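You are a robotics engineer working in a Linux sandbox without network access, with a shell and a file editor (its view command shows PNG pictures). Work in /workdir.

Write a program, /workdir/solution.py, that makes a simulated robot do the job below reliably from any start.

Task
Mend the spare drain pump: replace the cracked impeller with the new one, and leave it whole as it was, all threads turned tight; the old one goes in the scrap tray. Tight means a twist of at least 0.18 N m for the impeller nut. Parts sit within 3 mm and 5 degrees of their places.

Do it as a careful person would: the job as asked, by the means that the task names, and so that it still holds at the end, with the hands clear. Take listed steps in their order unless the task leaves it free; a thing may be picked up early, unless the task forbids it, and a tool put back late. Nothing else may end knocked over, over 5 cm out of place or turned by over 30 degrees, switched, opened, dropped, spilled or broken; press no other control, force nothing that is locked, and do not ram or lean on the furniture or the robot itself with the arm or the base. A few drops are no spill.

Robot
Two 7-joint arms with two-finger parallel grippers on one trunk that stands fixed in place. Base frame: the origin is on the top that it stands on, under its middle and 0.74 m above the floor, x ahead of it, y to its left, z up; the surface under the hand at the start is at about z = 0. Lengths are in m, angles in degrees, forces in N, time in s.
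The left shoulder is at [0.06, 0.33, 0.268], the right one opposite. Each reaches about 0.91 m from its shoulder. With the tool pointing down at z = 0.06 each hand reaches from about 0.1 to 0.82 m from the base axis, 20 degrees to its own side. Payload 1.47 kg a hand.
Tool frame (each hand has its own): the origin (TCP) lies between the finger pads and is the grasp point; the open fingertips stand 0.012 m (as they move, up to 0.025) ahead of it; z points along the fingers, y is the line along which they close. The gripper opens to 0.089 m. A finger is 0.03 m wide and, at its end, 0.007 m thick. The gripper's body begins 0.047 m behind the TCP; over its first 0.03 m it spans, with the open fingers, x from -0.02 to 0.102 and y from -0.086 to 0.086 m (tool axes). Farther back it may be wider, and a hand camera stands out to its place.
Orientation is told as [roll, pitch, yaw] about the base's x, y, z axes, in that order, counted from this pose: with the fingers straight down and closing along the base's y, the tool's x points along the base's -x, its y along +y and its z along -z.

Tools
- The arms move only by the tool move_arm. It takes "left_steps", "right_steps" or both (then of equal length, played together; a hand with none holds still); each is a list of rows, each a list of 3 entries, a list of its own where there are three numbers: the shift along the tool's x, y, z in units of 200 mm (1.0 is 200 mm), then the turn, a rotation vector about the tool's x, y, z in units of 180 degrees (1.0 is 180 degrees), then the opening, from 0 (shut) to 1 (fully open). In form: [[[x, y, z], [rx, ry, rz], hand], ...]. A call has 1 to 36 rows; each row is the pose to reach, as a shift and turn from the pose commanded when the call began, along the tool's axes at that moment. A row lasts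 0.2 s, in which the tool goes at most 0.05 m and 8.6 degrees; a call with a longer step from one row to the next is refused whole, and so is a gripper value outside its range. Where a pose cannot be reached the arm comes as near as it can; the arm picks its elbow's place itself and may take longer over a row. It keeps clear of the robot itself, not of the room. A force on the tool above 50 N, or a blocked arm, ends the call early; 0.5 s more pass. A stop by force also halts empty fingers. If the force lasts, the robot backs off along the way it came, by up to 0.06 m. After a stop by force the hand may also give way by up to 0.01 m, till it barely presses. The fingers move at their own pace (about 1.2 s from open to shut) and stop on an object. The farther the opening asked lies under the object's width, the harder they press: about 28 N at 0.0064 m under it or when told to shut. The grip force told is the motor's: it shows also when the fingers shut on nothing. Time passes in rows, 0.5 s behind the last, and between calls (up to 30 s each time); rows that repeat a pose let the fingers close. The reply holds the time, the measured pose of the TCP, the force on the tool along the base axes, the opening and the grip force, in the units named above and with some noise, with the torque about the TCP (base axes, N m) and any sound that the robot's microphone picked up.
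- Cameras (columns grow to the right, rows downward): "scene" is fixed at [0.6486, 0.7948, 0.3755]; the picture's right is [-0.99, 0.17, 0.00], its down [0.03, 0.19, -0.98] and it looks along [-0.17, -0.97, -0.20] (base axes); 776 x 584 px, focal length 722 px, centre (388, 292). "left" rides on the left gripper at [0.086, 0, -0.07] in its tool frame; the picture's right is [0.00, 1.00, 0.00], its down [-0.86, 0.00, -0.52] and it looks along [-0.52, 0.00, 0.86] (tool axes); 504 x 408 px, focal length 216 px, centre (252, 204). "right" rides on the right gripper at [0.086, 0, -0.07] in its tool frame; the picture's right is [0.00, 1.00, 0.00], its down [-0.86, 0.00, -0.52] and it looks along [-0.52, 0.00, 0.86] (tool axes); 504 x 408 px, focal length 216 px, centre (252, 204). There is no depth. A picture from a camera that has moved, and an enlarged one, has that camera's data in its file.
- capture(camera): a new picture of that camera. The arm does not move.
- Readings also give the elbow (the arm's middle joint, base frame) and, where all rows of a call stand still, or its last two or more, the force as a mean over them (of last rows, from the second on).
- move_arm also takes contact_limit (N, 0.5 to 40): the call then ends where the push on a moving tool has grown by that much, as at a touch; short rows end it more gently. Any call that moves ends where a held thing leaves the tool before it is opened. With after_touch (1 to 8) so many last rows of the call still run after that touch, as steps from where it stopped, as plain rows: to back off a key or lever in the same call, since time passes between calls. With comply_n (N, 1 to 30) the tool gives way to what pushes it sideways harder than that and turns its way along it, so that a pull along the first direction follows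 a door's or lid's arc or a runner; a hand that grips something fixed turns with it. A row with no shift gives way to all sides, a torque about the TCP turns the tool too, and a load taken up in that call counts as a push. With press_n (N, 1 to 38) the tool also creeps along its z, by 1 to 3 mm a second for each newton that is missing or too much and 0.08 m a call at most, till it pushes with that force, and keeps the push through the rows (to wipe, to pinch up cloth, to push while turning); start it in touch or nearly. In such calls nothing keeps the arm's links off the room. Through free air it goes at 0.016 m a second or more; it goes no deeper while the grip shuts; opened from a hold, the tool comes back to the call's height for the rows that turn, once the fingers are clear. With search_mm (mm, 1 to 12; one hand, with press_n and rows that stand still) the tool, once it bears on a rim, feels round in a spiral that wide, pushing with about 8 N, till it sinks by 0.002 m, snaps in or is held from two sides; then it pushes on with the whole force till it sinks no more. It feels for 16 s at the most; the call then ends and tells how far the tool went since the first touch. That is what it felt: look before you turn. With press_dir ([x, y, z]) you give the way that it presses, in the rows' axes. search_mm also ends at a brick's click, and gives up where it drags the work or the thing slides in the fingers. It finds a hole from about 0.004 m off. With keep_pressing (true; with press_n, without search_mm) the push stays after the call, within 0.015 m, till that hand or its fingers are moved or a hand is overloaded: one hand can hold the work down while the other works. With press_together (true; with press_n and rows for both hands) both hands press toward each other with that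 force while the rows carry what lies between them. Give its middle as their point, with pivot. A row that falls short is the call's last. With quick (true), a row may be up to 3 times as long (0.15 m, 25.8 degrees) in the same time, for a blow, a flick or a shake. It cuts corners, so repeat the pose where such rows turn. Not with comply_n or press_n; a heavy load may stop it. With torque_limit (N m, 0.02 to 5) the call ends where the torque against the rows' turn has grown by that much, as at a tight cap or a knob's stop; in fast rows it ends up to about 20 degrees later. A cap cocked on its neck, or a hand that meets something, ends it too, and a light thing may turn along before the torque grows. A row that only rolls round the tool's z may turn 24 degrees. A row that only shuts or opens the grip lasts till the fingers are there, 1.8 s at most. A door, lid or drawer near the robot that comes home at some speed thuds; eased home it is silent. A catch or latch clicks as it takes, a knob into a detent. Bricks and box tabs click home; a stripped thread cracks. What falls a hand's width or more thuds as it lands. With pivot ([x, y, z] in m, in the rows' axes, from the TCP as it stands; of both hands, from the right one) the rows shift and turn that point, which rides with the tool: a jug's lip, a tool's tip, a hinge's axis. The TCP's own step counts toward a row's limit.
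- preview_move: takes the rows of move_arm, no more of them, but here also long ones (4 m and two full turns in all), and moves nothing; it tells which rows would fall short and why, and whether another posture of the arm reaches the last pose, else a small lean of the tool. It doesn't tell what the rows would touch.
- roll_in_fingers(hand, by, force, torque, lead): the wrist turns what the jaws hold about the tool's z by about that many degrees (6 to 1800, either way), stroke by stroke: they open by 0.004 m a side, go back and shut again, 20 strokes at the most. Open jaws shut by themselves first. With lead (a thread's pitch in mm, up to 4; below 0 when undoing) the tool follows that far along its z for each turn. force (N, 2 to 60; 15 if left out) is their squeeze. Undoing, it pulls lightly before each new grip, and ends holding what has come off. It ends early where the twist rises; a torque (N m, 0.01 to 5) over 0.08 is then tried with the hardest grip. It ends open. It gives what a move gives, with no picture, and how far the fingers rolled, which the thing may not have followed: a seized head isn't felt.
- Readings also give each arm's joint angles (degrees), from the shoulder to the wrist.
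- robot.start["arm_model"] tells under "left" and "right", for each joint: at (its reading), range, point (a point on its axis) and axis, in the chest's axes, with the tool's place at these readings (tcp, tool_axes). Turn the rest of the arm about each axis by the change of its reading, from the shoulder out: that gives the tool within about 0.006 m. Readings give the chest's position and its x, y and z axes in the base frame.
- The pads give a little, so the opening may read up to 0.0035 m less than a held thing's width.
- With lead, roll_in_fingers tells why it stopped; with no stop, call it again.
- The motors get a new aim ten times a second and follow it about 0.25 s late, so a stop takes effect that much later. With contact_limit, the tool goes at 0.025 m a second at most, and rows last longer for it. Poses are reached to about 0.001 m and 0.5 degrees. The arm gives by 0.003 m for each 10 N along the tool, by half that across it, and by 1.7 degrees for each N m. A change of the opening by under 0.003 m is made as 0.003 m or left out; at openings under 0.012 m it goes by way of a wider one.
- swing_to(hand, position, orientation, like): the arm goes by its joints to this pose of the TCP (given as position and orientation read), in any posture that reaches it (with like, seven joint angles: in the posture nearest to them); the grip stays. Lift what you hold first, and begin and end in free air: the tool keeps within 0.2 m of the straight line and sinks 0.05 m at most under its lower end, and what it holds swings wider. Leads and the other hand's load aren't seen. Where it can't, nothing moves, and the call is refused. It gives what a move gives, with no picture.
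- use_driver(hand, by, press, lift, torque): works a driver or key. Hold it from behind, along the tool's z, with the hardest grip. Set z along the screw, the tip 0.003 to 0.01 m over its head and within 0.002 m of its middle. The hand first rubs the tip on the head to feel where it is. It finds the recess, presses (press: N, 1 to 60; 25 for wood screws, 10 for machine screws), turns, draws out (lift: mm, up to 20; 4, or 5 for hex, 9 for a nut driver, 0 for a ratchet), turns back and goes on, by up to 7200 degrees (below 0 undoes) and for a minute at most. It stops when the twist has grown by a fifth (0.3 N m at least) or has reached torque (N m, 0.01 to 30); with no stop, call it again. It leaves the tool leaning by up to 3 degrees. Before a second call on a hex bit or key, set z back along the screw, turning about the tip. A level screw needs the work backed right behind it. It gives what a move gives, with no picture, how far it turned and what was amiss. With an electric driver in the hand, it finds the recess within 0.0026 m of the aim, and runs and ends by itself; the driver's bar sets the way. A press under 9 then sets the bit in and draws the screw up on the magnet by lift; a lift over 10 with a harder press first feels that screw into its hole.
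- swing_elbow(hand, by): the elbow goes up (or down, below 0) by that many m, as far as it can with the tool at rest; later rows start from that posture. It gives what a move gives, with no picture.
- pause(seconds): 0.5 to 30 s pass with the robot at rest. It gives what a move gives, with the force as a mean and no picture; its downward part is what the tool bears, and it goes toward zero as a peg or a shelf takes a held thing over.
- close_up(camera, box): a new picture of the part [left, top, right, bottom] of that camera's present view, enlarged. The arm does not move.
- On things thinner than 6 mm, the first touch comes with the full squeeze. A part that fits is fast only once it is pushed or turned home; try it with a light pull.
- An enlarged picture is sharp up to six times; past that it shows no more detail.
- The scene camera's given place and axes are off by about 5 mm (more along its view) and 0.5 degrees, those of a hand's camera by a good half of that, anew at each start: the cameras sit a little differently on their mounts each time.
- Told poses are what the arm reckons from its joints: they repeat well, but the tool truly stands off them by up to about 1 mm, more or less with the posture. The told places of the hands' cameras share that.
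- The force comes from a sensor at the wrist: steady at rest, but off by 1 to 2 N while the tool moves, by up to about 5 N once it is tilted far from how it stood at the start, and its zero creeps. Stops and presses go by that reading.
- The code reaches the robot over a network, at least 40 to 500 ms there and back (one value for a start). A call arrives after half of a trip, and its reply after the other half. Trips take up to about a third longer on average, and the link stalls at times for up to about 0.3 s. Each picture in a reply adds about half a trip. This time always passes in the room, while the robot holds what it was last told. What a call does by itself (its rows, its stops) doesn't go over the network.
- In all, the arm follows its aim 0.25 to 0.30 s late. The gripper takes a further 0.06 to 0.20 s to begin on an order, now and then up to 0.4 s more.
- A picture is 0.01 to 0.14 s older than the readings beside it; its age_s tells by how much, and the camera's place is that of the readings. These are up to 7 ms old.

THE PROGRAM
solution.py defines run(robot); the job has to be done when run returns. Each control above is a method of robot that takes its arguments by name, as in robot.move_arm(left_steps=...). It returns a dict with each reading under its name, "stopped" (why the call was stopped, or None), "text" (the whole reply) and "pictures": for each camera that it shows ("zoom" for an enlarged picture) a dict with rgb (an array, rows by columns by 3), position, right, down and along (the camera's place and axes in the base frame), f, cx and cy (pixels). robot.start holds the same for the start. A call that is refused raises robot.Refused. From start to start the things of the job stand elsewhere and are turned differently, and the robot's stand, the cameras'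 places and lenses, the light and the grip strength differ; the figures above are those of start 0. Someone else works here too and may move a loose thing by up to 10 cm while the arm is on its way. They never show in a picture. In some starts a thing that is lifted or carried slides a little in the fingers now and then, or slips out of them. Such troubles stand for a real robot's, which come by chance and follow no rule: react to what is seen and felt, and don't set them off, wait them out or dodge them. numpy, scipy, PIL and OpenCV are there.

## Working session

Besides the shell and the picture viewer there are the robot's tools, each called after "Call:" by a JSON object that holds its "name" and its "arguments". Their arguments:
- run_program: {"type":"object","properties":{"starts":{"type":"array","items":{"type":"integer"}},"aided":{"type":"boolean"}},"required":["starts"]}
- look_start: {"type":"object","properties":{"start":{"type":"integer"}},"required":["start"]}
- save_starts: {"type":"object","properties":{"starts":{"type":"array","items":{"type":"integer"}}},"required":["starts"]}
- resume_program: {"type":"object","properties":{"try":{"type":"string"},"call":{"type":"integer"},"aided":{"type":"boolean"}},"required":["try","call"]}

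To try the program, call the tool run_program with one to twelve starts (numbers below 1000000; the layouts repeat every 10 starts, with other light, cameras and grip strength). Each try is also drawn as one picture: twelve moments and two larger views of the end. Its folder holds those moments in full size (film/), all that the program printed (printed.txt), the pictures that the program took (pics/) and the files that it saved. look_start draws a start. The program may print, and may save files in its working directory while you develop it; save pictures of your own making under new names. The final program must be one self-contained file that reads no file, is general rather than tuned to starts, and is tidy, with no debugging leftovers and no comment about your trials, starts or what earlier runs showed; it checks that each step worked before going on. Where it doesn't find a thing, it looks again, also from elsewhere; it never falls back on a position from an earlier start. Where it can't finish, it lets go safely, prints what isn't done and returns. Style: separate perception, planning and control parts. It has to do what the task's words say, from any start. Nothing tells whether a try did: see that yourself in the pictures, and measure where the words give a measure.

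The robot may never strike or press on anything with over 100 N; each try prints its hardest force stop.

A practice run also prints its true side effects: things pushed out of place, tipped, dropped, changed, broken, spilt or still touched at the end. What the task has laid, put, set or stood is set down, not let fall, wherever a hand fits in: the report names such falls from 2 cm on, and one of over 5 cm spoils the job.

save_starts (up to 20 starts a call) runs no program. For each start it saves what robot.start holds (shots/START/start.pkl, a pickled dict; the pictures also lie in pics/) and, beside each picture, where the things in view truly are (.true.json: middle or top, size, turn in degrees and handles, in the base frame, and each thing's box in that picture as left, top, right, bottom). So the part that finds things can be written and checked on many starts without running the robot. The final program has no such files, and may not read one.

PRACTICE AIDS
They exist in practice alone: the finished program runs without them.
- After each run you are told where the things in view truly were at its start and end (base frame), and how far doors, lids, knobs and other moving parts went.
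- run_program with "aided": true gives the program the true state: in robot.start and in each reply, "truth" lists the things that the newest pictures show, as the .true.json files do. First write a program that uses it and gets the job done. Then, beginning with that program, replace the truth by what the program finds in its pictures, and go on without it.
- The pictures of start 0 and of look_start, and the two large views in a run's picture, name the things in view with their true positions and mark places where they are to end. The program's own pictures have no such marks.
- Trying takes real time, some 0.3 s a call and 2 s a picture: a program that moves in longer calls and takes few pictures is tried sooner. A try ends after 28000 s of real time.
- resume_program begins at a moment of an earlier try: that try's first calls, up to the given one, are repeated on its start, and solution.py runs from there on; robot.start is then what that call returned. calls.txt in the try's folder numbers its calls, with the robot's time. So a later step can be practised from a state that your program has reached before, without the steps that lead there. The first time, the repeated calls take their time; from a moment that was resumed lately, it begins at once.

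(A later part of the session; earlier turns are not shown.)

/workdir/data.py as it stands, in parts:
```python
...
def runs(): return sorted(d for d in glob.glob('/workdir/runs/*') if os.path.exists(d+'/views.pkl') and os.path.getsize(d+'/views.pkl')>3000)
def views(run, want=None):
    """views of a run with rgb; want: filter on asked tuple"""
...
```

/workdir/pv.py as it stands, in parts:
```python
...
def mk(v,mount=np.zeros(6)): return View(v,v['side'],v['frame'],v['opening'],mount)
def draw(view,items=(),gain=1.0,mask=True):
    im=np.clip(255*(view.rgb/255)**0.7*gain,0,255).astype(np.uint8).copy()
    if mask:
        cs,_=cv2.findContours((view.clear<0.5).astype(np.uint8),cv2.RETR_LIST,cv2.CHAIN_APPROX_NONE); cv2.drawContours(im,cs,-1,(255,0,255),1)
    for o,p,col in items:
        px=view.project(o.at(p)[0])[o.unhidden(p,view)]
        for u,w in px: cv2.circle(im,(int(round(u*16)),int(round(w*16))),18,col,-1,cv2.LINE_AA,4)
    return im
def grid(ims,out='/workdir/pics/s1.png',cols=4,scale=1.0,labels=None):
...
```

```bash
cd /workdir && cat src/c_planning.py src/d_control.py
```

```text
# ======================================================================================
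# Planning: obstacles, grasps, places to put things and the ways between them
# ======================================================================================

SHOULDERS = {"left": np.array([0.06, 0.33]), "right": np.array([0.06, -0.33])}
SHOULDER_HEIGHT = 0.268
HANDEDNESS = {"left": 1.0, "right": -1.0}
OTHER = {"left": "right", "right": "left"}
REACH = (0.26, 0.66)
WRIST_REACH = 0.66
HOVER = 0.06
CEILING = 0.40
PARKED = np.array([0.42, 0.55, 0.42, 65.0, 0.0])      # of the left arm: elbow out, shoulder turned from the work
PARKED_JOINTS = [85.0, -61.0, -51.0, 88.0, -56.0, 124.0, -100.0]


def for_side(pose, side):
    """A pose of the left hand, or its mirror image for the right."""
    return pose * [1, HANDEDNESS[side], 1, HANDEDNESS[side], 1]


def box(place, size, shift=(0.0, 0.0, 0.0)):
    """A convex solid is a list of planes (outward normal, offset)."""
    axes = turn("z", place[3])
    middle = place[:3] + axes @ shift + UP * size[2] / 2
    return np.array([[*(sign * normal), sign * normal @ middle + length / 2]
                     for normal, length in zip(axes.T, size) for sign in (1, -1)])


def column(centre, radius, low, high):
    sides = [[*heading(a), 0.0, heading(a) @ centre[:2] + radius] for a in range(0, 360, 30)]
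    return np.array(sides + [[0, 0, 1, high], [0, 0, -1, -low]])


def easel(place):
    depth, _, height = LEAFLET_SIZE
    front = np.append(heading(place[3]), 0.0)
    normal = (front * height + UP * depth * 0.8) / np.hypot(height, depth * 0.8)
    return np.vstack([box(place, LEAFLET_SIZE), [*normal, normal @ (place[:3] + front * depth / 2)]])


def hand_spheres(opening):
    """The hand as spheres (x, y, z, radius) in the tool frame; the first four are the fingertips."""
    tip, half = tip_reach(opening), opening / 2
    spheres = [(x, s * (half + 0.004), tip - 0.006, 0.006) for x in (-0.008, 0.008) for s in (-1, 1)]
    for s in (-1, 1):
        spheres += [(0, s * (half + 0.006), tip - 0.022, 0.014), (0, s * (half + 0.010), tip - 0.046, 0.018),
                    (0, s * (0.035 + opening / 3), -0.066, 0.022), (0, s * 0.025, -0.090, 0.040),
                    (0, s * 0.020, -0.130, 0.042)]
    spheres += [(0, 0, -0.180, 0.046), (0, 0, -0.240, 0.050), (0.086, 0, -0.075, 0.027), (0.060, 0, -0.110, 0.025)]
    return np.array(spheres)


def load_spheres(hold):
    part = hold.part
    axes = tool_axes([0, 0, 0, 0, hold.lean])
    radius = min(0.015, part.height / 2)
    ring = [(*((part.radius - radius) * heading(a)), radius) for a in range(0, 360, 30)] + [(0, 0, radius)]
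    return np.column_stack([hold.offset + np.array(ring) @ axes, np.full(len(ring), radius)])


def between(poses, step=0.02, angle=10.0):
    """The poses, with others filled in between them."""
    filled = [poses[0]]
    for a, b in zip(poses, poses[1:]):
        count = int(np.ceil(max(np.linalg.norm(b[:3] - a[:3]) / step, np.abs(b[3:] - a[3:]).max() / angle, 1)))
        filled += [a + (b - a) * k / count for k in range(1, count + 1)]
    return filled


class Planner:
    def __init__(self, bench, side):
        self.bench = bench
        self.side = side
        self.shoulder = SHOULDERS[side]
        self.other_shoulder = SHOULDERS[OTHER[side]]

    def solids(self, without=None, with_pump=True):
        bench, origin, other = self.bench, np.zeros(4), self.other_shoulder
        solids = [column(origin, 0.052, 0, 0.10), box(origin, (0.165, 0.07, 0.045), (-0.005, 0, 0.075)),
                  column([-0.015, 0], 0.03, 0, 0.3), column([-0.055, 0], 0.045, 0.3, 0.8),
                  column(self.shoulder, 0.075, 0, 0.7), column(other, 0.066, 0, 0.34),
                  box(np.array([*other, 0.2, 0.0]), (0.26, 0.11, 0.14))]
        if with_pump:
            outlet = bench.pump[:2] + 0.105 * heading(bench.pump[3] - 135)
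            solids += [box(bench.pump, (0.18, 0.20, 0.012)), box(bench.pump, (0.09, 0.17, 0.09)),
                       box(bench.pump, (0.04, 0.05, 0.035), (-0.07, 0.07, 0)),
                       column(bench.pump, 0.072, 0, CASING_TOP), column(bench.pump, 0.01, 0, 0.16),
                       column(outlet, 0.024, 0.09, CASING_TOP)]
        if bench.tray is not None:
            depth, length, height = TRAY_SIZE
            for s in (-0.5, 0.5):
                solids += [box(bench.tray, (0.006, length, height), (s * (depth - 0.006), 0, 0)),
                           box(bench.tray, (depth, 0.006, height), (0, s * (length - 0.006), 0))]
        if bench.leaflet is not None:
            solids.append(easel(bench.leaflet))
        for part, place in bench.places.items():
            if part != without and (with_pump or not bench.in_pump(place)):
                solids += [column(place, part.radius, place[2], place[2] + part.boss),
                           column(place, part.width / 2, place[2], place[2] + part.height)]
        return solids

    def gaps(self, poses, spheres, solids):
        """For each pose, the least distance from the spheres and the wrist to the solids, or to the end of the reach."""
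        poses = np.asarray(poses)
        axes = Rotation.from_euler("z", poses[:, 3:4], degrees=True).as_matrix() @ FINGERS_DOWN \
            @ Rotation.from_euler("y", poses[:, 4:5], degrees=True).as_matrix()
        points = poses[:, None, :3] + np.einsum("pij,sj->psi", axes, spheres[:, :3])
        wrist = poses[:, :3] - 0.247 * axes[:, :, 2]
        inward = self.shoulder - wrist[:, :2]
        wrist[:, :2] += 0.076 * inward / np.linalg.norm(inward, axis=1, keepdims=True)
        points = np.concatenate([points, wrist[:, None]], axis=1)
        radii = np.append(spheres[:, 3], 0.05)
        distances = np.min([(points @ planes[:, :3].T - planes[:, 3]).max(axis=2) for planes in solids], axis=0)
        stretch = np.linalg.norm(wrist - [*self.shoulder, SHOULDER_HEIGHT], axis=1)
        return np.minimum((distances - radii).min(axis=1), WRIST_REACH - stretch)

    def easy_yaw(self, point):
        """The hand's yaw over a point at which the last joint is in the middle of its range."""
        return bearing(point[:2] - self.shoulder) + 180.0 * HANDEDNESS[self.side]

    def eased(self, pose, period=360.0):
        """The like pose whose yaw is easiest on the wrist."""
        easy = self.easy_yaw(pose)
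        return moved(pose, yaw=easy + wrap(pose[3] - easy, period) - pose[3])

    def routes(self, start, goal, opening, hold=None):
        """Ways up, across and down that are clear of things, the shortest first."""
        spheres = np.vstack([hand_spheres(opening), load_spheres(hold)]) if hold else hand_spheres(opening)
        solids = self.solids(hold.part if hold else None)
        rise = [moved(start, z=z) for z in np.arange(0, 0.1, 0.01)]
        start = rise[int(np.argmax(self.gaps(rise, spheres, solids) > 0.006))]
        wanted = float(np.clip(self.gaps([start, goal], spheres, solids).min() - 0.002, 0.004, 0.025))
        across = heading(bearing(goal - start) + 90)
        floor = max(start[2], goal[2])
        options = product(np.arange(floor, max(floor, CEILING) + 0.001, 0.03), (0, 0.06, -0.06, 0.13, -0.13), (0.5, 0, 1))
        tight = []
        for height, bend, turned in sorted(options, key=lambda o: 2 * o[0] + 1.5 * abs(o[1]) + 0.1 * abs(o[2] - 0.5)):
            middle = np.array([*(start[:2] + goal[:2]) / 2 + bend * across, height, *start[3:] + turned * (goal - start)[3:]])
            way = [moved(start, z=height - start[2]), middle, moved(goal, z=height - goal[2]), goal]
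            gap = self.gaps(between([start] + way), spheres, solids).min()
            if gap >= wanted:
                yield way
            elif gap > min(wanted - 0.01, 0.004):
                tight.append((gap, way))
        yield from (way for _, way in sorted(tight, key=lambda found: -found[0]))

    @staticmethod
    def grasp(part, place, yaw, lean=0.0):
        """The pose that takes a part by its boss. Leant, it holds the boss nearer the fingertips' lower corner."""
        pose = np.array([*place[:3], yaw, lean])
        axes = tool_axes(pose)
        slope = np.radians(lean)
        aside = np.sign(lean) * 0.006
        contact = place[:3] + UP * (part.boss + 0.007 * abs(np.sin(slope)))
        pose[:3] = contact + aside * axes[:, 0] - tip_reach(part.width) * axes[:, 2]
        return pose

    def grasps(self, part, place):
        """Grasps that are clear of other things, the likeliest first."""
        in_pump = self.bench.in_pump(place)
        spheres, solids = hand_spheres(part.width + 0.022), self.solids(part, not in_pump)
        found = []
        for lean, offset in product((0,) if in_pump else (0, 12, -12, 20, -20, 28, -28), range(-180, 181, 20)):
            pose = self.grasp(part, place, self.easy_yaw(place) + offset, lean)
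            way = between([pose, backed(pose, HOVER), moved(backed(pose, HOVER), z=0.12)], 0.03)
            gap = min(self.gaps(way, spheres[4:], solids).min(), self.gaps(way, spheres, solids).min() + 0.01)
            if gap > 0.005:
                cost = abs(lean) / 6 + abs(offset) / 150 - 100 * min(gap, 0.025)
                if part is PLATE:
                    cost += max(abs(wrap(pose[3] + 180 - place[3])) - 60, 0) / 50
                found.append((cost, pose))
        return [pose for _, pose in sorted(found, key=lambda item: item[0])]

    def clearances(self, hold, poses):
        """How far hand and load keep off other things on the way down to each pose."""
        solids = self.solids(hold.part)
        shapes = hand_spheres(hold.part.width + 0.022), load_spheres(hold)
        return np.min([self.gaps(poses + [0, 0, z, 0, 0], spheres, solids)
                       for spheres in shapes for z in (0, 0.06, 0.12, 0.18)], axis=0)

    def spots(self, hold):
        """Poses that stand a held part on the bare top, the likeliest first."""
        part, room = hold.part, self.bench.room
        distance = np.linalg.norm(room[:, :2] - self.shoulder, axis=1)
        room = room[(room[:, 2] > part.radius + 0.012) & (distance > REACH[0]) & (distance < REACH[1])]
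        away = np.linalg.norm(room[:, :2] - self.bench.pump[:2], axis=1) \
            + 2 * np.maximum(0.4 - np.linalg.norm(room[:, :2] - self.other_shoulder, axis=1), 0)
        options = []
        for offset in (0, 60, -60, 120, -120) if len(room) else ():
            poses = np.array([hold.pose_at([x, y, 0.0], self.easy_yaw(np.array([x, y])) + offset) for x, y, _ in room])
            gaps = np.minimum(self.clearances(hold, poses), room[:, 2] - part.radius + 0.01)
            costs = away + abs(offset) / 3000 - 12 * np.minimum(gaps, 0.04)
            options += [(cost, pose) for cost, gap, pose in zip(costs, gaps, poses) if gap > 0.012]
        chosen = []
        for _, pose in sorted(options, key=lambda option: option[0]):
            if len(chosen) < 12 and all(np.linalg.norm(pose[:2] - other[:2]) > 0.04 for other in chosen):
                chosen.append(pose)
        return chosen

    def tray_spots(self, hold):
        """Poses that stand a held part in the middle of the scrap tray, the likeliest first."""
        middle = self.bench.tray[:3] + UP * TRAY_FLOOR
        offsets = np.arange(-150, 151, 30)
        poses = np.array([hold.pose_at(middle, self.easy_yaw(middle) + offset) for offset in offsets])
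        gaps = np.min([self.gaps(poses + [0, 0, z, 0, 0], hand_spheres(hold.part.width + 0.022), self.solids(hold.part))
                       for z in (0, 0.06, 0.12, 0.18)], axis=0)
        order = np.argsort(np.abs(offsets) / 150 - 100 * np.minimum(gaps, 0.04))
        return [poses[k] for k in order if gaps[k] > 0.004]

    def lookouts(self, point):
        """High poses to look from: round a point, if there is one, then all over the bench."""
        points = [] if point is None else [(point[:2], 0.30)]
        points += [(self.bench.pump[:2], 0.38)] + [(np.array([0.34, y]), 0.40) for y in (0.2, -0.15)]
        spheres, solids = hand_spheres(FULL_OPENING), self.solids()
        poses = [np.array([*xy, z, self.easy_yaw(xy) + offset, 0.0]) for xy, z in points for offset in (0, 120, -120)]
        return [pose for pose in poses if self.gaps([pose], spheres, solids)[0] > 0.02]


# ======================================================================================
# Control: one arm
# ======================================================================================

ROW_LIMIT = 36
FAST, SLOW, CREEP = 0.045, 0.004, 0.0015     # m to a row
GIVE = np.array([0.00015, 0.00015, 0.0003])  # m that the arm gives for each N


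class Arm:
    """Moves an arm through poses in the base frame and keeps its latest readings."""

    def __init__(self, robot, side):
        self.robot = robot
        self.side = side
        self.reading = robot.start
        self.heard = ""
        self.tare()
        self.opening = self.width
        self.aim = self.frame()
        self.pose = np.zeros(5)
        self.pose = self.measured() * [1, 1, 1, 1, 0]

    def note(self, reading):
        self.reading = {**self.reading, **reading}
        self.heard += "".join(line for line in reading["text"].splitlines() if line.startswith("heard"))
        return reading

    def read(self, name):
        return np.array(self.reading[f"{self.side}_{name}"])

    @property
    def width(self):
        return float(self.read("opening"))

    @property
    def force(self):
        return self.read("wrist_force") - self.zero[:3]

    @property
    def twist(self):
        return float(self.read("ft_torque")[2] - self.zero[5])

    def tare(self):
        """Take what the wrist feels now, in free air, as no load."""
        self.zero = np.append(self.read("wrist_force"), self.read("ft_torque"))

    def has_let_go(self, width):
        """Whether a thing of this width is gone from between the fingers."""
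        return self.width < width - 0.004 or "left the tool" in (self.reading["stopped"] or "")

    def frame(self):
        """The tool's position and axes, as read."""
        axes = Rotation.from_euler("xyz", self.read("orientation"), degrees=True).as_matrix() @ FINGERS_DOWN
        return self.read("position"), axes

    def measured(self):
        position, axes = self.frame()
        yaw = self.pose[3] + wrap(bearing(axes[:, 1]) - 90 - self.pose[3])
        level = tool_axes([0, 0, 0, yaw, 0])
        return np.array([*position, yaw, np.degrees(np.arctan2(axes[:, 2] @ level[:, 0], axes[:, 2] @ level[:, 2]))])

    def steps(self, stops, step=FAST, angle=None):
        """(pose, opening) for each row. A stop is a pose, or an opening; till the first pose the hand stays as it is."""
        pose, opening, steps, moving = self.pose, self.opening, [], False
        for stop in stops:
            if np.isscalar(stop):
                opening = stop
                steps.append((pose if moving else None, opening))
                continue
            change = stop - pose
            if moving and not change.any():
                continue
            rolls = np.abs(change[:3]).max() < 1e-9 and pose[4] == stop[4] == 0
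            count = int(np.ceil(max(np.linalg.norm(change[:3]) / step,
                                    np.hypot(*change[3:]) / (angle or (23.5 if rolls else 7.5)), 1)))
            steps += [(pose + change * k / count, opening) for k in range(0 if rolls and not moving else 1, count + 1)]
            pose, moving = stop, True
        return steps

    def rows(self, steps):
        """The rows of one call: shifts and turns from the pose that the arm now aims at."""
        position, axes = self.aim
        rows, last = [], np.zeros(3)
        for pose, opening in steps:
            shift = vector = np.zeros(3)
            if pose is not None:
                shift = axes.T @ (pose[:3] - position) / 0.2
                vector = Rotation.from_matrix(axes.T @ tool_axes(pose)).as_rotvec() / np.pi
                if np.linalg.norm(vector - last) > 1:
                    vector = vector - 2 * vector / np.linalg.norm(vector)
            last = vector
            rows.append([shift.tolist(), vector.tolist(), float(np.clip(opening / FULL_OPENING, 0, 1))])
        return rows

    def calls(self, steps):
        """The steps in lots that fit one call and turn the hand by less than a whole turn."""
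        lot, start = [], self.pose
        for pose, opening in steps:
            if len(lot) == ROW_LIMIT or (pose is not None and abs(pose[3] - start[3]) > 270):
                yield lot
                lot, start = [(self.pose, self.opening)], self.pose
            lot.append((pose, opening))
        yield lot

    def take_in(self, reading, steps, pressed):
        """Note the reply to a call, and where the arm aims after it; true if all of its rows were done."""
        stopped = self.note(reading)["stopped"] or "out of reach" * ("out of reach" in reading["text"])
        position, axes = self.frame()
        has_moved = steps[-1][0] is not None
        steps = [(self.pose if pose is None else pose, opening) for pose, opening in steps]
        yaw = self.measured()[3]
        self.pose, self.opening = steps[-1] if not stopped else min(
            steps[::-1], key=lambda step: np.linalg.norm(step[0][:3] - position) + 1e-4 * abs(wrap(step[0][3] - yaw)))
        if "row's line" in stopped:
            self.pose = moved(self.pose, z=position[2] - self.pose[2])
        elif stopped or pressed:
            self.aim = position - self.force * GIVE * (not stopped), axes
            off = self.measured() - self.pose
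            self.pose = self.pose + np.where(np.abs(off) > [0.001, 0.001, 0.0, 0.5, 1.0], off, 0.0)
            return not stopped
        aim = (self.pose[:3], tool_axes(self.pose)) if has_moved else self.aim
        share = 0.4 if not stopped and np.linalg.norm(self.force) < 2.5 and abs(self.twist) < 0.06 else 0.0
        off = Rotation.from_matrix(axes @ aim[1].T).as_rotvec()
        self.aim = aim[0] + share * (position - aim[0]), Rotation.from_rotvec(share * off).as_matrix() @ aim[1]
        return not stopped

    def go(self, *stops, step=FAST, angle=None, **options):
        """Go through the stops; false if something ended the move early."""
        for steps in self.calls(self.steps(stops, step, angle)):
            reading = self.robot.move_arm(**{f"{self.side}_steps": self.rows(steps)}, **options)
            if not self.take_in(reading, steps, "press_n" in options):
                return False
        return True

    def feel(self):
        self.note(self.robot.pause(seconds=0.5))

    def relax(self):
        """Stop pushing on whatever the hand bears on."""
        for _ in range(3):
            if np.linalg.norm(self.force) > 4.0:
                self.go(np.append(self.measured()[:3], self.pose[3:]), step=SLOW)

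    def can_reach(self, poses):
        steps = [(pose, self.opening) for pose in between([self.pose, *poses], 0.2, 90.0)[1:]]
        try:
            return "every row is in reach" in self.robot.preview_move(**{f"{self.side}_steps": self.rows(steps)})["text"]
        except self.robot.Refused:
            return False

    def swing(self, pose, joints):
        """Go to an upright pose by the joints, in the posture nearest to the given one."""
        self.reading = self.robot.swing_to(hand=self.side, position=pose[:3].tolist(),
                                           orientation=[0.0, 0.0, float(wrap(pose[3]))], like=[float(q) for q in joints])
        self.aim, self.pose = self.frame(), pose
        self.pose = self.measured() * [1, 1, 1, 1, 0]

    def roll_wrist(self, angle):
        """Turn the last joint alone, so that the arm sweeps over nothing."""
        joints = self.read("joint angles") + np.append(np.zeros(6), angle)
        self.swing(moved(self.pose, yaw=angle * HANDEDNESS[self.side]), joints)

    def raise_elbow(self):
        """Bring the elbow back up if it has wandered to a side."""
        reach = self.read("position")[:2] - SHOULDERS[self.side]
        if abs(heading(bearing(reach) + 90) @ (self.read("elbow")[:2] - SHOULDERS[self.side])) > 0.08:
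            self.reading = self.robot.swing_elbow(hand=self.side, by=0.3)

    def picture(self, point=None, radius=None):
        """The hand camera's whole view, or a close-up of the ball round a point."""
        frame = None if point is None else close_up_frame(self.measured(), point, radius)
        if frame:
            return self.note(self.robot.close_up(camera=self.side, box=frame))["pictures"]["zoom"]
        return self.note(self.robot.capture(camera=self.side))["pictures"][self.side]


def close_up_frame(pose, point, radius):
    """The part of a hand camera's picture that holds the ball round a point, if that is worth enlarging."""
    seen = turn("y", 31.0) @ (tool_axes(pose).T @ (point[:3] - pose[:3]) - [0.086, 0.0, -0.07])
    if seen[2] < radius:
        return None
    size = np.array([504.0, 408.0])
    middle = size / 2 + 216.0 * np.array([seen[1], -seen[0]]) / seen[2]
    half = np.maximum(216.0 * radius / seen[2], 36.0) * size / size[1]
    if half[1] > 180:
        return None
    middle = np.clip(middle, half, size - half)
    return [int(v) for v in (*np.ceil(middle - half), *np.floor(middle + half))]
```

```bash
cd /workdir && cat src/e_job.py
```

```text
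# ======================================================================================
# Control: the job
# ======================================================================================

OTHER_LOOKOUTS = np.array([[0.30, 0.26, 0.45, 0.0, 0.0], [0.42, 0.14, 0.45, 0.0, 0.0]])
STROKE = 240.0
STUD_TOP = 0.159
THREAD_LENGTH = 0.0065
TRIES = 5


class Job:
    def __init__(self, robot):
        self.robot = robot
        self.arms = {side: Arm(robot, side) for side in SHOULDERS}
        self.bench = Bench()
        self.eyes = Eyes(self.bench)
        self.arm = self.planner = self.hold = None
        self.lost_at = {}

    # ---- looking

    def look(self, place=None, radius=None, arm=None):
        arm = arm or self.arm
        picture = arm.picture(place, radius)
        return self.eyes.view(picture, arm.side, arm.frame(), arm.width)

    def look_at(self, part, place):
        return self.look(place[:3] + UP * part.height / 2, 1.15 * part.radius + 0.016)

    def look_round(self, arm):
        views = [self.look(arm=arm)]
        angle = -np.copysign(90.0, arm.read("joint angles")[6])
        for _ in range(3):
            try:
                arm.roll_wrist(angle)
            except self.robot.Refused:
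                break
            views.append(self.look(arm=arm))
        return views

    def survey(self):
        """Find the things, from other places too if need be; choose the arm nearer to the pump and park the other."""
        views = []
        for lookout in (None, *OTHER_LOOKOUTS):
            for side, arm in self.arms.items():
                if lookout is not None:
                    arm.go(for_side(lookout, side))
                views += self.look_round(arm)
            if self.eyes.survey(views):
                break
        else:
            raise Trouble("the pump, the tray or the new impeller is nowhere to be seen")
        self.bench.places.update({part: self.seat(part) for part in (STRAINER, PLATE, NUT, OLD_IMPELLER)})
        side = min(SHOULDERS, key=lambda side: np.linalg.norm(SHOULDERS[side] - self.bench.pump[:2]))
        self.arms[OTHER[side]].swing(for_side(PARKED, OTHER[side]), PARKED_JOINTS)
        self.arm, self.planner = self.arms[side], Planner(self.bench, side)

    def sight_pump(self, part):
        """Look at the uppermost part from all sides: that gives the pump's axis and the camera's true place."""
        place, views = self.seat(part), []
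        easy = self.planner.easy_yaw(place)
        for offset, height in ((135, 0.11), (45, 0.07), (-45, 0.11), (-135, 0.07)):
            self.travel([self.planner.grasp(part, place, easy + offset * HANDEDNESS[self.arm.side])], height, FULL_OPENING)
            views.append(self.look(place[:3] + UP * 0.02, 0.095))
        self.eyes.sight_pump(part, views)

    def search(self, part):
        """Look for a part: from where the hand is, from above its last place, then all over the bench."""
        last = self.lost_at[part] = self.bench.places.pop(part, self.lost_at.get(part))
        for pose in [None, *self.planner.lookouts(last)]:
            if pose is not None:
                try:
                    self.travel([pose], 0.0, FULL_OPENING)
                except Trouble:
                    continue
            place = self.eyes.locate(part, self.look(), last)
            if place is not None:
                self.bench.places[part] = place
                return
        raise Trouble(f"the {part.name} is nowhere to be seen")

    # ---- handling

    def travel(self, poses, above=HOVER, opening=None):
        """Go by a clear way to just above the first of the poses that the arm can get to; gives that pose."""
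        for pose in poses[:12]:
            ways = self.planner.routes(self.arm.pose, backed(pose, above), opening or self.arm.width, self.hold)
            way = next((way for way in islice(ways, 3) if self.arm.can_reach([*way, pose])), None)
            if way:
                break
        else:
            self.arm.raise_elbow()
            raise Trouble("no fitting pose is in reach")
        done = self.arm.go(way[0], *([opening] if opening and opening != self.arm.opening else []), *way[1:])
        self.check_grip()
        self.arm.raise_elbow()
        if not done:
            raise Trouble("the hand did not get through")
        self.arm.tare()
        return pose

    def check_grip(self):
        if self.hold and self.arm.has_let_go(self.hold.part.width):
            part = self.hold.part
            self.lost_at[part], self.hold = self.hold.place_at(self.arm.pose), None
            self.arm.go(FULL_OPENING, moved(self.arm.pose, z=0.04))
            raise Lost(f"the {part.name} slipped from the fingers")

    def approach(self, part):
        """Hover over a part and see exactly where it lies; gives the pose that takes it."""
        for _ in range(TRIES):
            if part not in self.bench.places:
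                self.search(part)
            place = self.bench.places[part]
            pose = self.travel(self.planner.grasps(part, place), opening=FULL_OPENING)
            seen = self.eyes.measure(part, self.look_at(part, place), place)
            if seen is None:
                self.search(part)
                continue
            self.bench.places[part] = seen
            if self.is_seated(part):
                seen[:3] = self.seat(part)[:3]
            elif self.is_on_stud(part):
                seen[:2] = self.bench.pump[:2]
            if np.linalg.norm(seen[:3] - place[:3]) < 0.01:
                return self.planner.grasp(part, seen, *pose[3:])
        raise Trouble(f"the {part.name} can't be made out")

    def grip(self, part):
        pose = self.approach(part)
        clear = self.arm.go(backed(pose, 0.04), part.width + 0.022, backed(pose, 0.024)) \
            and self.arm.go(pose, step=SLOW, contact_limit=5)
        if clear:
            self.arm.go(0.0)
        if not clear or abs(self.arm.width - part.width) > 0.003:
            self.arm.go(part.width + 0.022, backed(self.arm.pose, HOVER))
            raise Trouble(f"the fingers missed the {part.name}")
        self.hold = Hold.of(part, self.bench.places.pop(part), pose)

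    def lift(self, height=0.04):
        if self.arm.go(moved(self.arm.pose, z=0.016), step=SLOW):
            self.arm.go(backed(self.arm.pose, height - 0.016))
        self.check_grip()

    def inspect(self):
        """See how the part sits in the fingers by now."""
        place = self.hold.place_at(self.arm.pose)
        hold = self.eyes.in_hand(self.hold, self.look_at(self.hold.part, place))
        if hold is None:
            self.arm.feel()
            self.check_grip()
            return False
        self.hold = hold
        return True

    def lower(self, goal, step=SLOW, beyond=0.004):
        """Go down to a pose and a little beyond, till something is felt; gives the height that is left."""
        self.arm.go(moved(goal, z=-beyond), step=step, contact_limit=4)
        self.check_grip()
        return self.arm.pose[2] - goal[2]

    def release(self, place):
        self.arm.relax()
        part, self.hold = self.hold.part, None
        self.bench.places[part] = place
        self.arm.go(part.width + 0.022, backed(self.arm.pose, HOVER))

    def set_down(self, poses):
        """Stand the held part down by the first of the poses that is in reach and where it comes to rest."""
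        for _ in range(3):
            goal = self.travel(poses)
            place = self.hold.place_at(goal)
            if self.inspect():
                goal = self.hold.pose_at(place, goal[3])
            self.arm.go(backed(goal, 0.018))
            if abs(self.lower(goal, beyond=0.01)) < 0.007:
                return self.release(np.append(self.hold.place_at(self.arm.pose)[:2], place[2:]))
            self.lift(HOVER)
            poses = [other for other in poses if np.linalg.norm(other[:2] - goal[:2]) > 0.02]
        raise Trouble(f"there is no place for the {self.hold.part.name}")

    def set_aside(self):
        self.set_down(self.planner.spots(self.hold))

    def seat(self, part):
        return np.array([*self.bench.pump[:2], part.seat, self.bench.pump[3]])

    def is_seated(self, part):
        place = self.bench.places.get(part)
        return place is not None and np.linalg.norm(place[:3] - self.seat(part)[:3]) < 0.004

    def is_on_stud(self, part):
        place = self.bench.places[part]
        return part is NUT and self.bench.in_pump(place) and np.linalg.norm(place[:2] - self.bench.pump[:2]) < 0.004

    def take(self, part):
        """Have a part in the hand, clear of what it stood on."""
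        if self.hold:
            return
        self.grip(part)
        if part is NUT and np.linalg.norm(self.arm.pose[:2] - self.bench.pump[:2]) < 0.004:
            self.undo_nut()
        self.lift()
        self.inspect()

    def find(self, part):
        """Where a part is, unless it is in the hand."""
        if not self.hold and part not in self.bench.places:
            self.search(part)
        return self.bench.places.get(part)

    def remove(self, part):
        """Have a part off the pump, standing on the bare top."""
        place = self.find(part)
        if place is None or place[2] > 0.002:
            self.take(part)
            self.set_aside()

    def seating_poses(self, part, height):
        """Poses that hold the part over its seat, turned so that it fits."""
        if part is NUT:
            return [self.hold.pose_at(self.seat(part)[:3] + UP * height, self.planner.easy_yaw(self.bench.pump) + STROKE / 2)]
        pose = self.planner.eased(self.hold.pose_for(self.seat(part) + [0, 0, height, 0]), part.period)
        other = np.copysign(part.period, self.planner.easy_yaw(pose) - pose[3])
        return [pose, self.hold.pose_for(self.hold.place_at(pose) + [0, 0, 0, other])]

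    def bring(self, part):
        """Have a part level in the hand, just over the pump; gives the pose that seats it."""
        height = max(STUD_TOP, 0.168 * (part is STRAINER)) + 0.008 - part.seat
        for _ in range(TRIES):
            self.take(part)
            if self.hold.is_square():
                pose = self.travel(self.seating_poses(part, height), 0.025)
                if self.inspect() and self.hold.is_square():
                    pose = min(self.seating_poses(part, height), key=lambda other: abs(other[3] - pose[3]))
                    self.arm.go(pose)
                    return moved(pose, z=-height)
            self.set_aside()
        raise Trouble(f"the {part.name} won't sit square in the fingers")

    def feel_round(self, goal):
        """Feel for the opening under the part; gives the goal, shifted to where the part has got."""
        self.arm.go(self.arm.pose, press_n=8, search_mm=4)
        self.check_grip()
        position, axes = self.arm.frame()
        middle = position + axes @ self.hold.offset
        pose = self.hold.pose_at(middle, self.arm.measured()[3])
        self.arm.go(pose, step=CREEP, angle=1.0)
        return moved(pose, z=goal[2] - pose[2])

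    def wiggle(self, goal, swing):
        """Turn the part to and fro under a light push; gives the goal, turned as the part ends."""
        place = self.hold.place_at(self.arm.pose)
        turns = [self.hold.pose_for(place + [0, 0, 0, k * swing]) for k in (0, 1, -1, 0)]
        self.arm.go(*turns, angle=1.0, press_n=6, torque_limit=0.15)
        self.check_grip()
        return moved(self.arm.pose, z=goal[2] - self.arm.pose[2])

    def ease_in(self, goal, slack=0.004):
        """Lower a part to its seat, turning it to and fro or feeling round where it catches."""
        for swing in (5, 0, 10, 0):
            if self.lower(goal, CREEP) < slack:
                return
            goal = self.wiggle(goal, swing) if swing else self.feel_round(goal)
        if self.lower(goal, CREEP) > slack:
            self.put_by(f"the {self.hold.part.name} does not go in")

    def put_by(self, reason):
        """Give up this try: the part is stood aside, to be taken afresh."""
        self.arm.relax()
        self.lift(HOVER)
        self.set_aside()
        raise Trouble(reason)

    def leave_seated(self, part):
        """Let go of a part and see that it sits in its place."""
        seat = self.seat(part)
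        self.release(seat)
        for _ in range(2):
            seen = self.eyes.measure(part, self.look_at(part, seat), seat)
            if seen is not None:
                self.bench.places[part] = seen
                break
            self.arm.go(moved(self.arm.pose, z=0.02, yaw=np.copysign(70, self.planner.easy_yaw(seat) - self.arm.pose[3])))
        if not self.is_seated(part):
            raise Trouble(f"the {part.name} does not sit in its place")
        self.bench.places[part] = seat

    # ---- the nut

    def regrip(self, pose):
        self.arm.go(NUT.width + 0.009, moved(pose, yaw=self.arm.pose[3] - pose[3]), pose, 0.0)
        self.check_grip()

    def is_nut_held_down(self, pose, turn_by=0.0):
        """Pull lightly on the nut, turning it meanwhile if need be; true if the thread holds it."""
        pulled = moved(pose, z=0.0027)
        self.arm.go(pulled, moved(pulled, yaw=turn_by))
        self.check_grip()
        return self.arm.force[2] < -2.5

    def undo_nut(self):
        pose, easy = self.arm.pose, self.planner.easy_yaw(self.bench.pump)
        for _ in range(18):
            angle = easy + STROKE / 2 - pose[3]
            if not self.is_nut_held_down(pose, angle) and self.arm.go(moved(self.arm.pose, z=0.006), step=CREEP, contact_limit=5):
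                return
            pose = moved(pose, z=THREAD_PITCH * angle / 360, yaw=angle - STROKE)
            self.regrip(pose)
        self.release(self.seat(NUT))
        raise Trouble("the nut does not come off")

    def start_nut(self):
        """Set the nut on the stud and turn it till the thread holds it."""
        goal = moved(self.bring(NUT), z=THREAD_LENGTH)
        for count in range(3):
            if self.lower(goal, CREEP) > 0.002 or count:
                goal = self.feel_round(goal)
            place = self.hold.place_at(moved(self.arm.pose, z=-0.0018))
            self.arm.go(*[self.hold.pose_for(place - [0, 0, 0, angle]) for angle in np.linspace(0, STROKE, 33)], torque_limit=0.2)
            if self.is_nut_held_down(np.append(self.arm.measured()[:3], self.arm.pose[3:])):
                return
            self.arm.go(moved(goal, z=0.008, yaw=self.arm.pose[3] - goal[3]), moved(goal, z=0.008))
        self.put_by("the nut does not take the thread")

    def run_down_nut(self):
        """Turn the nut down the stud, stroke by stroke, till it is tight; gives the turns that it took."""
        start = moved(self.planner.grasp(NUT, self.seat(NUT), self.planner.easy_yaw(self.bench.pump) + STROKE / 2), z=0.001)
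        self.hold, turned = Hold.of(NUT, self.seat(NUT), start), STROKE
        while turned < 12 * 360:
            self.regrip(start)
            free = self.arm.go(moved(start, z=-0.0016), moved(start, z=-0.0016, yaw=-STROKE), torque_limit=0.2)
            turned += max(start[3] - self.arm.pose[3], 30)
            if (not free or self.arm.twist > 0.06 or turned > 6 * 360) and self.tighten_nut():
                return turned / 360
        self.release(self.seat(NUT))
        raise Trouble("the nut does not get tight")

    def tighten_nut(self):
        """Turn on in small steps; true once the nut has taken the twist, false if it still runs free."""
        most = 0.0
        for count in range(12):
            self.arm.go(moved(self.arm.pose, yaw=-3), angle=1.5)
            most = max(most, self.arm.twist)
            if most > 1.6 * TIGHT or (count and most < 0.4 * TIGHT):
                break
        return most > 1.2 * TIGHT

    # ---- the steps

    def sight_strainer(self):
        self.sight_pump(STRAINER)

    def strainer_off(self):
        self.remove(STRAINER)

    def sight_plate(self):
        self.sight_pump(PLATE)

    def plate_off(self):
        self.remove(PLATE)

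    def nut_off(self):
        self.remove(NUT)

    def scrap_impeller(self):
        for _ in range(TRIES):
            place = self.find(OLD_IMPELLER)
            if place is not None and self.bench.in_tray(place):
                return
            self.take(OLD_IMPELLER)
            self.travel(self.planner.tray_spots(self.hold), 0.12)
            self.eyes.find_tray(self.look())
            self.set_down(self.planner.tray_spots(self.hold))
            self.search(OLD_IMPELLER)
        raise Trouble("the cracked impeller is not in the tray")

    def fit(self, part):
        self.ease_in(self.bring(part))
        self.arm.go(self.arm.pose, 0.0, 0.0, press_n=8)
        self.leave_seated(part)

    def fit_impeller(self):
        self.fit(NEW_IMPELLER)

    def fit_nut(self):
        self.start_nut()
        turns = self.run_down_nut()
        self.leave_seated(NUT)
        if turns < 4:
            raise Trouble("the nut got tight too soon")

    def fit_plate(self):
        self.fit(PLATE)

    def fit_strainer(self):
        goal = self.bring(STRAINER)
        self.arm.heard = ""
        self.ease_in(goal)
        for push in (22, 30, 38):
            self.arm.go(self.arm.pose, *[0.0] * 5, press_n=push)
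            if "snap" in self.arm.heard:
                break
        else:
            self.arm.go(moved(self.arm.pose, z=-46 * GIVE[2]), step=CREEP * 8)
        self.leave_seated(STRAINER)
        if "snap" not in self.arm.heard:
            raise Trouble("the strainer has not snapped home")

    def withdraw(self):
        """Put down whatever is still held, and take the hand up out of the way."""
        if self.hold:
            self.set_aside()
        if self.arm:
            self.arm.go(moved(self.arm.pose, z=max(CEILING - self.arm.pose[2], 0)), FULL_OPENING)

    def steps(self):
        return [("find the things", self.survey),
                ("find the pump's axis", self.sight_strainer),
                ("take off the strainer", self.strainer_off),
                ("find the plate's tab", self.sight_plate),
                ("take off the inlet plate", self.plate_off),
                ("take off the nut", self.nut_off),
                ("put the cracked impeller in the scrap tray", self.scrap_impeller),
                ("fit the new impeller", self.fit_impeller),
                ("tighten the nut", self.fit_nut),
                ("put back the inlet plate", self.fit_plate),
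                ("put back the strainer", self.fit_strainer)]

    def attempt(self, step):
        """Try a step till it works; false if it won't."""
        for _ in range(TRIES):
            try:
                step()
                return True
            except (Trouble, self.robot.Refused) as trouble:
                print(f"Trouble: {trouble}.")
        return False


def run(robot):
    job = Job(robot)
    steps = job.steps()
    while steps and job.attempt(steps[0][1]):
        steps.pop(0)
    job.attempt(job.withdraw)
    print("Not done: " + "; ".join(name for name, _ in steps) + "." if steps else "The pump is mended.")
```

```bash
cd /workdir && cat dev_truth.py dev_log.py data.py pv.py ed.py lg.py
```

```text
NAMES = {STRAINER: 'pump strainer', PLATE: 'inlet plate', NUT: 'impeller nut', OLD_IMPELLER: 'cracked impeller', NEW_IMPELLER: 'new impeller'}


class Eyes:
    def __init__(s, bench): s.bench = bench

    def view(s, picture, side, frame, opening):
        v = dict(picture); v.update(side=side, frame=frame, opening=opening)
        rec = {k: x for k, x in v.items() if k != 'rgb'}; rec['asked'] = []
        v['rec'] = rec; _VIEWS.append(rec)
        return v

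    def thing(s, name, views):
        for v in views:
            for t in v['truth'] or []:
                if t['name'] == name: return t

    def place(s, part, views):
        t = s.thing(NAMES[part], views)
        if t is None: return None
        p = np.array([*t['centre'][:2], t['centre'][2] - part.height / 2, t['yaw'] - 90.0])
        if part is PLATE: p[:2] -= 0.0045 * heading(p[3])
        if abs(p[2]) < 0.0012: p[2] = 0
        print('      truth', part.name, t['centre'], t['yaw'], 'tilt', t['tilt'], t['foot_top_z'])
        return p

    def survey(s, views):
        for v in views: v['rec']['asked'].append(('survey',))
        b = s.bench
        b.places[STRAINER] = s.place(STRAINER, views)
        b.pump = b.places[STRAINER] * [1, 1, 0, 1]
        b.places[NEW_IMPELLER] = s.place(NEW_IMPELLER, views)
        s.find_tray(*views)
        t = s.thing('drain pump leaflet', views)
        yaw = t['yaw'] - 90.0
        if heading(yaw) @ (b.pump[:2] - t['centre'][:2]) < 0: yaw += 180
        b.leaflet = np.array([*t['centre'][:2], 0, yaw])
        x0, x1, y0, y1 = (-0.095, 0.647, -0.476, 0.42) if b.pump[0] > 0.3 else (-0.095, 0.607, -0.42, b.pump[1] + 0.34)
        X, Y = [a.ravel() for a in np.meshgrid(np.arange(x0, x1, 0.015), np.arange(y0, y1, 0.015))]
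        b.room = np.column_stack([X, Y, np.min([X - x0, x1 - X, Y - y0, y1 - Y], axis=0)])
        print('      bench', b.pump, b.tray, b.leaflet)
        return True

    def find_tray(s, *views):
        views[0]['rec']['asked'].append(('tray',))
        t = s.thing('scrap tray inside', views)
        if t: s.bench.tray = np.array([*t['top'][:2], 0, t['yaw'] - 90.0])
        print('      tray', t)

    def sight_pump(s, part, views):
        for v in views: v['rec']['asked'].append(('sight', part.name))
        p = s.place(part, views)
        s.bench.places[part] = np.array([*s.bench.pump[:2], part.seat, p[3]])
        if part is PLATE: s.bench.pump[3] = p[3]

    def locate(s, part, view, last):
        view['rec']['asked'].append(('locate', part.name, last))
        return s.place(part, [view])

    def measure(s, part, view, guess):
        view['rec']['asked'].append(('measure', part.name, guess))
        return s.place(part, [view])

    def in_hand(s, hold, view):
        view['rec']['asked'].append(('in_hand', hold.part.name, hold.offset, hold.yaw, hold.lean))
        p = s.place(hold.part, [view])
        if p is None: return None
        pos, axes = view['frame']
        yaw = bearing(axes[:, 1]) - 90
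        if np.linalg.norm(axes.T @ (p[:3] - pos) - hold.offset) > 0.015: return None
        new = Hold(hold.part, axes.T @ (p[:3] - pos), hold.yaw + wrap(p[3] - yaw - hold.yaw), hold.lean)
        print('      hold', new.offset, round(new.yaw, 1), 'change', new.offset - hold.offset, round(new.yaw - hold.yaw, 1))
        return new


# ---------------------------------------------------------------- development only
import pickle as _pickle, time as _time, sys as _sys
np.set_printoptions(precision=4, suppress=True, linewidth=200)


class Logged:
    def __init__(s, robot):
        s._r = robot; s.start = robot.start; s.Refused = robot.Refused; s.n = 0; s.truth = robot.start.get('truth'); s.time = 0

    def __getattr__(s, name):
        f = getattr(s._r, name)
        def call(**kw):
            fr = _sys._getframe(1); who = []
            while fr and len(who) < 3:
                if fr.f_code.co_name not in ('go', 'attempt', 'run', '_run', '<listcomp>', 'picture', 'look', 'look_at', 'wrapped', '<module>'): who.append(fr.f_code.co_name)
                fr = fr.f_back
            who = '<'.join(who[:3])
            try:
                r = f(**kw)
            except s.Refused as e:
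                print('   REFUSED', name, who, str(e)[:200]); raise
            s.n += 1
            if r.get('pictures'):
                s.truth = r.get('truth')
                for p in r['pictures'].values(): p['truth'] = r.get('truth'); p['n'] = s.n
                return r
            if name == 'preview_move':
                if 'every row' not in r['text']: print(f'{s.n:3d} preview', r['text'][:230].replace('\n', ' '))
                return r
            hands = [kw['hand']] if 'hand' in kw else [h for h in ('left', 'right') if h + '_steps' in kw]
            extra = [l[:150] for l in r['text'].split('\n') if not l.startswith(('left_', 'right_', 'chest', 'time_s', 'stopped in', 'stops so', 'truth')) and 'joints allow' not in l]
            opts = {k: v for k, v in kw.items() if not k.endswith('_steps') and k not in ('hand', 'position', 'orientation', 'like', 'by')}
            for h in hands:
                print(f"{s.n:3d} {r.get('time_s')} {h[0]} {who}", len(kw.get(h + '_steps', [])), *[f'{k[:7]}={v}' for k, v in opts.items()],
                      'p', *r[h + '_position'], 'o', *r[h + '_orientation'], 'F', *r[h + '_wrist_force'], 'Tz', r[h + '_ft_torque'][2], 'w', r[h + '_opening'],
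                      'q', *[round(a) for a in r[h + '_joint angles']], 'ez', round(r[h + '_elbow'][2], 2), '|', (r['stopped'] or '')[:110], *extra)
            s.time = r.get('time_s')
            return r
        return call


_VIEWS = []
_plain_run = run
_plain_attempt = Job.attempt


def _attempt(self, step):
    print(f'=== {step.__name__} call {self.robot.n} t {self.robot.time}')
    return _plain_attempt(self, step)


Job.attempt = _attempt


def run(robot):
    import io, contextlib, traceback
    buf = io.StringIO(); logged = Logged(robot)
    try:
        with contextlib.redirect_stdout(buf):
            try:
                _plain_run(logged)
            except Exception:
                traceback.print_exc(file=buf); print('Trouble: CRASH', traceback.format_exc()[-300:])
    finally:
        _pickle.dump(_VIEWS, open('views.pkl', 'wb'))
        open('log.txt', 'w').write(buf.getvalue())
        step = last = n = ''
        for line in buf.getvalue().split('\n'):
            if line.startswith('==='): step = line.split()[1]
            if line[:4].strip().isdigit(): n = line.split()[0]
            if line.startswith(('Trouble', 'Not done', 'The pump', '!!')) and line != last: print(step, n, line[:330]); last = line
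import pickle, glob, json, os, numpy as np
from PIL import Image
def runs(): return sorted(d for d in glob.glob('/workdir/runs/*') if os.path.exists(d+'/views.pkl') and os.path.getsize(d+'/views.pkl')>3000)
def views(run, want=None):
    """views of a run with rgb; want: filter on asked tuple"""
    run = run if run.startswith('/') else '/workdir/runs/'+run
    V=pickle.load(open(run+'/views.pkl','rb'))
    files=sorted(f for f in glob.glob(run+'/pics/*.png') if not os.path.basename(f).startswith('000'))
    assert len(files)==len(V),(run,len(files),len(V))
    out=[]
    for v,f in zip(V,files):
        v['file']=f; v['run']=os.path.basename(run)
        if want is None or any(want(a) for a in v['asked']):
            v['rgb']=np.array(Image.open(f).convert('RGB')); out.append(v)
    return out
import numpy as np, cv2, data
from PIL import Image
exec(open('/workdir/src/a_common.py').read()); exec(open('/workdir/src/b1_core.py').read())
import os
if os.path.exists('/workdir/src/b2_eyes.py'): exec(open('/workdir/src/b2_eyes.py').read())
np.set_printoptions(precision=4,suppress=True,linewidth=170)
PARTS={p.name:p for p in (STRAINER,PLATE,NUT,OLD_IMPELLER,NEW_IMPELLER)}
NAMES = {STRAINER: 'pump strainer', PLATE: 'inlet plate', NUT: 'impeller nut', OLD_IMPELLER: 'cracked impeller', NEW_IMPELLER: 'new impeller'}
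def thing(v,name):
    return next((t for t in v['truth'] or [] if t['name']==name),None)
def true_place(v,part):
    t=thing(v,NAMES[part])
    if t is None: return None
    p=np.array([*t['centre'][:2], sum(t['foot_top_z'])/2-part.height/2, t['yaw']-90.0])
    if part is PLATE: p[:2]-=0.0045*heading(p[3])
    return p
def mk(v,mount=np.zeros(6)): return View(v,v['side'],v['frame'],v['opening'],mount)
def draw(view,items=(),gain=1.0,mask=True):
    im=np.clip(255*(view.rgb/255)**0.7*gain,0,255).astype(np.uint8).copy()
    if mask:
        cs,_=cv2.findContours((view.clear<0.5).astype(np.uint8),cv2.RETR_LIST,cv2.CHAIN_APPROX_NONE); cv2.drawContours(im,cs,-1,(255,0,255),1)
    for o,p,col in items:
        px=view.project(o.at(p)[0])[o.unhidden(p,view)]
        for u,w in px: cv2.circle(im,(int(round(u*16)),int(round(w*16))),18,col,-1,cv2.LINE_AA,4)
    return im
def grid(ims,out='/workdir/pics/s1.png',cols=4,scale=1.0,labels=None):
    ims=[cv2.resize(i,None,fx=scale,fy=scale,interpolation=cv2.INTER_AREA) for i in ims]
    h=max(i.shape[0] for i in ims); w=max(i.shape[1] for i in ims)
    S=np.zeros((h*((len(ims)+cols-1)//cols),w*cols,3),np.uint8)
    for k,i in enumerate(ims):
        if labels: cv2.putText(i,labels[k],(3,13),0,0.42,(255,255,0),1,cv2.LINE_AA)
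        S[k//cols*h:k//cols*h+i.shape[0],k%cols*w:k%cols*w+i.shape[1]]=i
    Image.fromarray(S).save(out)
def edit(path, *pairs):
    s=open(path).read()
    for p in pairs:
        if len(p)==2:
            assert p[0] in s, p[0][:70]
            s=s.replace(p[0],p[1],1)
        else:
            i=s.index(p[0]); j=s.index(p[1],i) if p[1] else len(s); s=s[:i]+p[2]+s[j:]
    open(path,'w').write(s)
import sys,re
# lg.py run first last [width] : compact log between call numbers
d,a,b=sys.argv[1],int(sys.argv[2]),int(sys.argv[3]); w=int(sys.argv[4]) if len(sys.argv)>4 else 170
n=0
for l in open(f'/workdir/runs/{d}/log.txt'):
    m=re.match(r'\s*(\d+) ',l)
    if m: n=int(m.group(1))
    if a<=n<=b:
        l=l.rstrip()
        if 'raise_elbow' in l and len(sys.argv)<6: continue
        if len(sys.argv)<6: l=re.sub(r' q [-0-9 ]* ez [0-9.]*','',l)
        l=re.sub(r'stopped in row (\d+) \(\w+ hand\): (the force on the tool changed|the torque|the held|it sank|.{40}).*?(  heard.*| the \w+ tool went.*)?$',lambda m:f'STOP{m.group(1)} '+{'the force on the tool changed':'touch','the torque':'torque','the held':'LEFT'}.get(m.group(2),m.group(2))+(m.group(3) or ''),l)
        l=re.sub(r'<\S+','',l,count=1).replace('hand would fall short','short').replace('the arm would meet','meets').replace('no clear posture reaches the last pose from here','none')
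        print(l[:w])
```

```bash
cd /workdir && cat > t1.py <<'E'
from pv import *
R=data.runs(); print([r.split('/')[-1] for r in R])
V=data.views(R[-3])
for k,v in enumerate(V): print(k,v['side'][0],v['rgb'].shape[:2],round(v['f']),[a[:2] if len(a)>1 and isinstance(a[1],str) else a[0] for a in v['asked']],np.round(v['frame'][0],3),round(v['opening'],3))
grid([draw(mk(v)) for v in V[:8]],cols=4,scale=0.95)
E
python3 t1.py
```

```text
['017_start0', '017_start3', '017_start5', '017_start8', '019_start0', '019_start1', '019_start2', '019_start3', '019_start4', '019_start5', '019_start6', '019_start7', '019_start8', '019_start9', '022_start10', '022_start11', '023_start22', '023_start24', '023_start25', '023_start26', '023_start27', '023_start28', '023_start29', '023_start30', '023_start31', '023_start32', '023_start33', '023_start34']
0 l (408, 504) 216 ['survey', 'tray'] [0.349 0.177 0.368] 0.089
1 l (408, 504) 216 ['survey'] [0.349 0.177 0.368] 0.089
2 l (408, 504) 216 ['survey'] [0.349 0.177 0.368] 0.089
3 l (408, 504) 216 ['survey'] [0.349 0.178 0.368] 0.089
4 r (408, 504) 216 ['survey'] [ 0.355 -0.168  0.449] 0.089
5 r (408, 504) 216 ['survey'] [ 0.355 -0.168  0.449] 0.089
6 r (408, 504) 216 ['survey'] [ 0.355 -0.168  0.449] 0.089
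7 r (408, 504) 216 ['survey'] [ 0.355 -0.168  0.449] 0.089
8 l (408, 504) 498 [('sight', 'strainer')] [0.129 0.08  0.312] 0.089
9 l (408, 504) 424 [('sight', 'strainer')] [0.13  0.08  0.272] 0.089
10 l (408, 504) 498 [('sight', 'strainer')] [0.13  0.08  0.312] 0.089
11 l (408, 504) 424 [('sight', 'strainer')] [0.13  0.08  0.272] 0.089
12 l (408, 504) 390 [('measure', 'strainer')] [0.13  0.081 0.262] 0.089
13 l (408, 504) 281 [('in_hand', 'strainer')] [0.13  0.08  0.242] 0.039
14 l (408, 504) 280 [('in_hand', 'strainer')] [0.324 0.3   0.118] 0.039
15 l (408, 504) 450 [('sight', 'inlet plate')] [0.131 0.08  0.284] 0.089
16 l (408, 504) 378 [('sight', 'inlet plate')] [0.131 0.08  0.244] 0.089
17 l (408, 504) 450 [('sight', 'inlet plate')] [0.131 0.079 0.284] 0.089
18 l (408, 504) 376 [('sight', 'inlet plate')] [0.13  0.08  0.244] 0.089
19 l (408, 504) 439 [('measure', 'inlet plate')] [0.13  0.08  0.234] 0.089
20 l (408, 504) 310 [('in_hand', 'inlet plate')] [0.13  0.08  0.215] 0.043
21 l (408, 504) 312 [('in_hand', 'inlet plate')] [0.506 0.329 0.093] 0.043
22 l (408, 504) 1159 [('measure', 'impeller nut')] [0.13  0.08  0.238] 0.089
23 l (408, 504) 813 [('in_hand', 'impeller nut')] [0.131 0.08  0.232] 0.025
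24 l (408, 504) 807 [('in_hand', 'impeller nut')] [0.295 0.    0.088] 0.025
25 l (408, 504) 599 [('measure', 'cracked impeller')] [0.131 0.08  0.226] 0.088
26 l (408, 504) 424 [('in_hand', 'cracked impeller')] [0.13  0.08  0.205] 0.027
27 l (408, 504) 216 ['tray'] [ 0.176 -0.159  0.165] 0.027
28 l (408, 504) 424 [('in_hand', 'cracked impeller')] [ 0.176 -0.158  0.104] 0.027
29 l (408, 504) 216 [('locate', 'cracked impeller')] [ 0.176 -0.157  0.104] 0.048
30 l (408, 504) 588 [('measure', 'new impeller')] [ 0.01  -0.134  0.102] 0.088
31 l (408, 504) 588 [('measure', 'new impeller')] [ 0.01  -0.134  0.102] 0.089
32 l (408, 504) 586 [('measure', 'new impeller')] [-0.041 -0.214  0.101] 0.089
33 l (408, 504) 419 [('in_hand', 'new impeller')] [-0.035 -0.218  0.082] 0.026
34 l (408, 504) 418 [('in_hand', 'new impeller')] [0.288 0.096 0.102] 0.026
35 l (408, 504) 596 [('measure', 'new impeller')] [0.281 0.104 0.101] 0.089
36 l (408, 504) 426 [('in_hand', 'new impeller')] [0.28  0.104 0.081] 0.027
37 l (408, 504) 421 [('in_hand', 'new impeller')] [0.131 0.081 0.232] 0.027
38 l (408, 504) 595 [('measure', 'new impeller')] [0.13  0.08  0.225] 0.048
39 l (408, 504) 1145 [('measure', 'impeller nut')] [0.294 0.001 0.087] 0.089
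40 l (408, 504) 809 [('in_hand', 'impeller nut')] [0.295 0.    0.068] 0.025
41 l (408, 504) 807 [('in_hand', 'impeller nut')] [0.13  0.08  0.219] 0.025
42 l (408, 504) 1159 [('measure', 'impeller nut')] [0.13  0.08  0.238] 0.048
43 l (408, 504) 439 [('measure', 'inlet plate')] [0.504 0.332 0.093] 0.088
44 l (408, 504) 309 [('in_hand', 'inlet plate')] [0.507 0.329 0.072] 0.043
45 l (408, 504) 315 [('in_hand', 'inlet plate')] [0.13  0.079 0.226] 0.043
46 l (408, 504) 438 [('measure', 'inlet plate')] [0.13  0.081 0.233] 0.066
47 l (408, 504) 388 [('measure', 'strainer')] [0.325 0.301 0.117] 0.089
48 l (408, 504) 282 [('in_hand', 'strainer')] [0.325 0.301 0.098] 0.039
49 l (408, 504) 279 [('in_hand', 'strainer')] [0.13  0.08  0.257] 0.039
50 l (408, 504) 374 [('measure', 'strainer')] [0.129 0.084 0.256] 0.062
```

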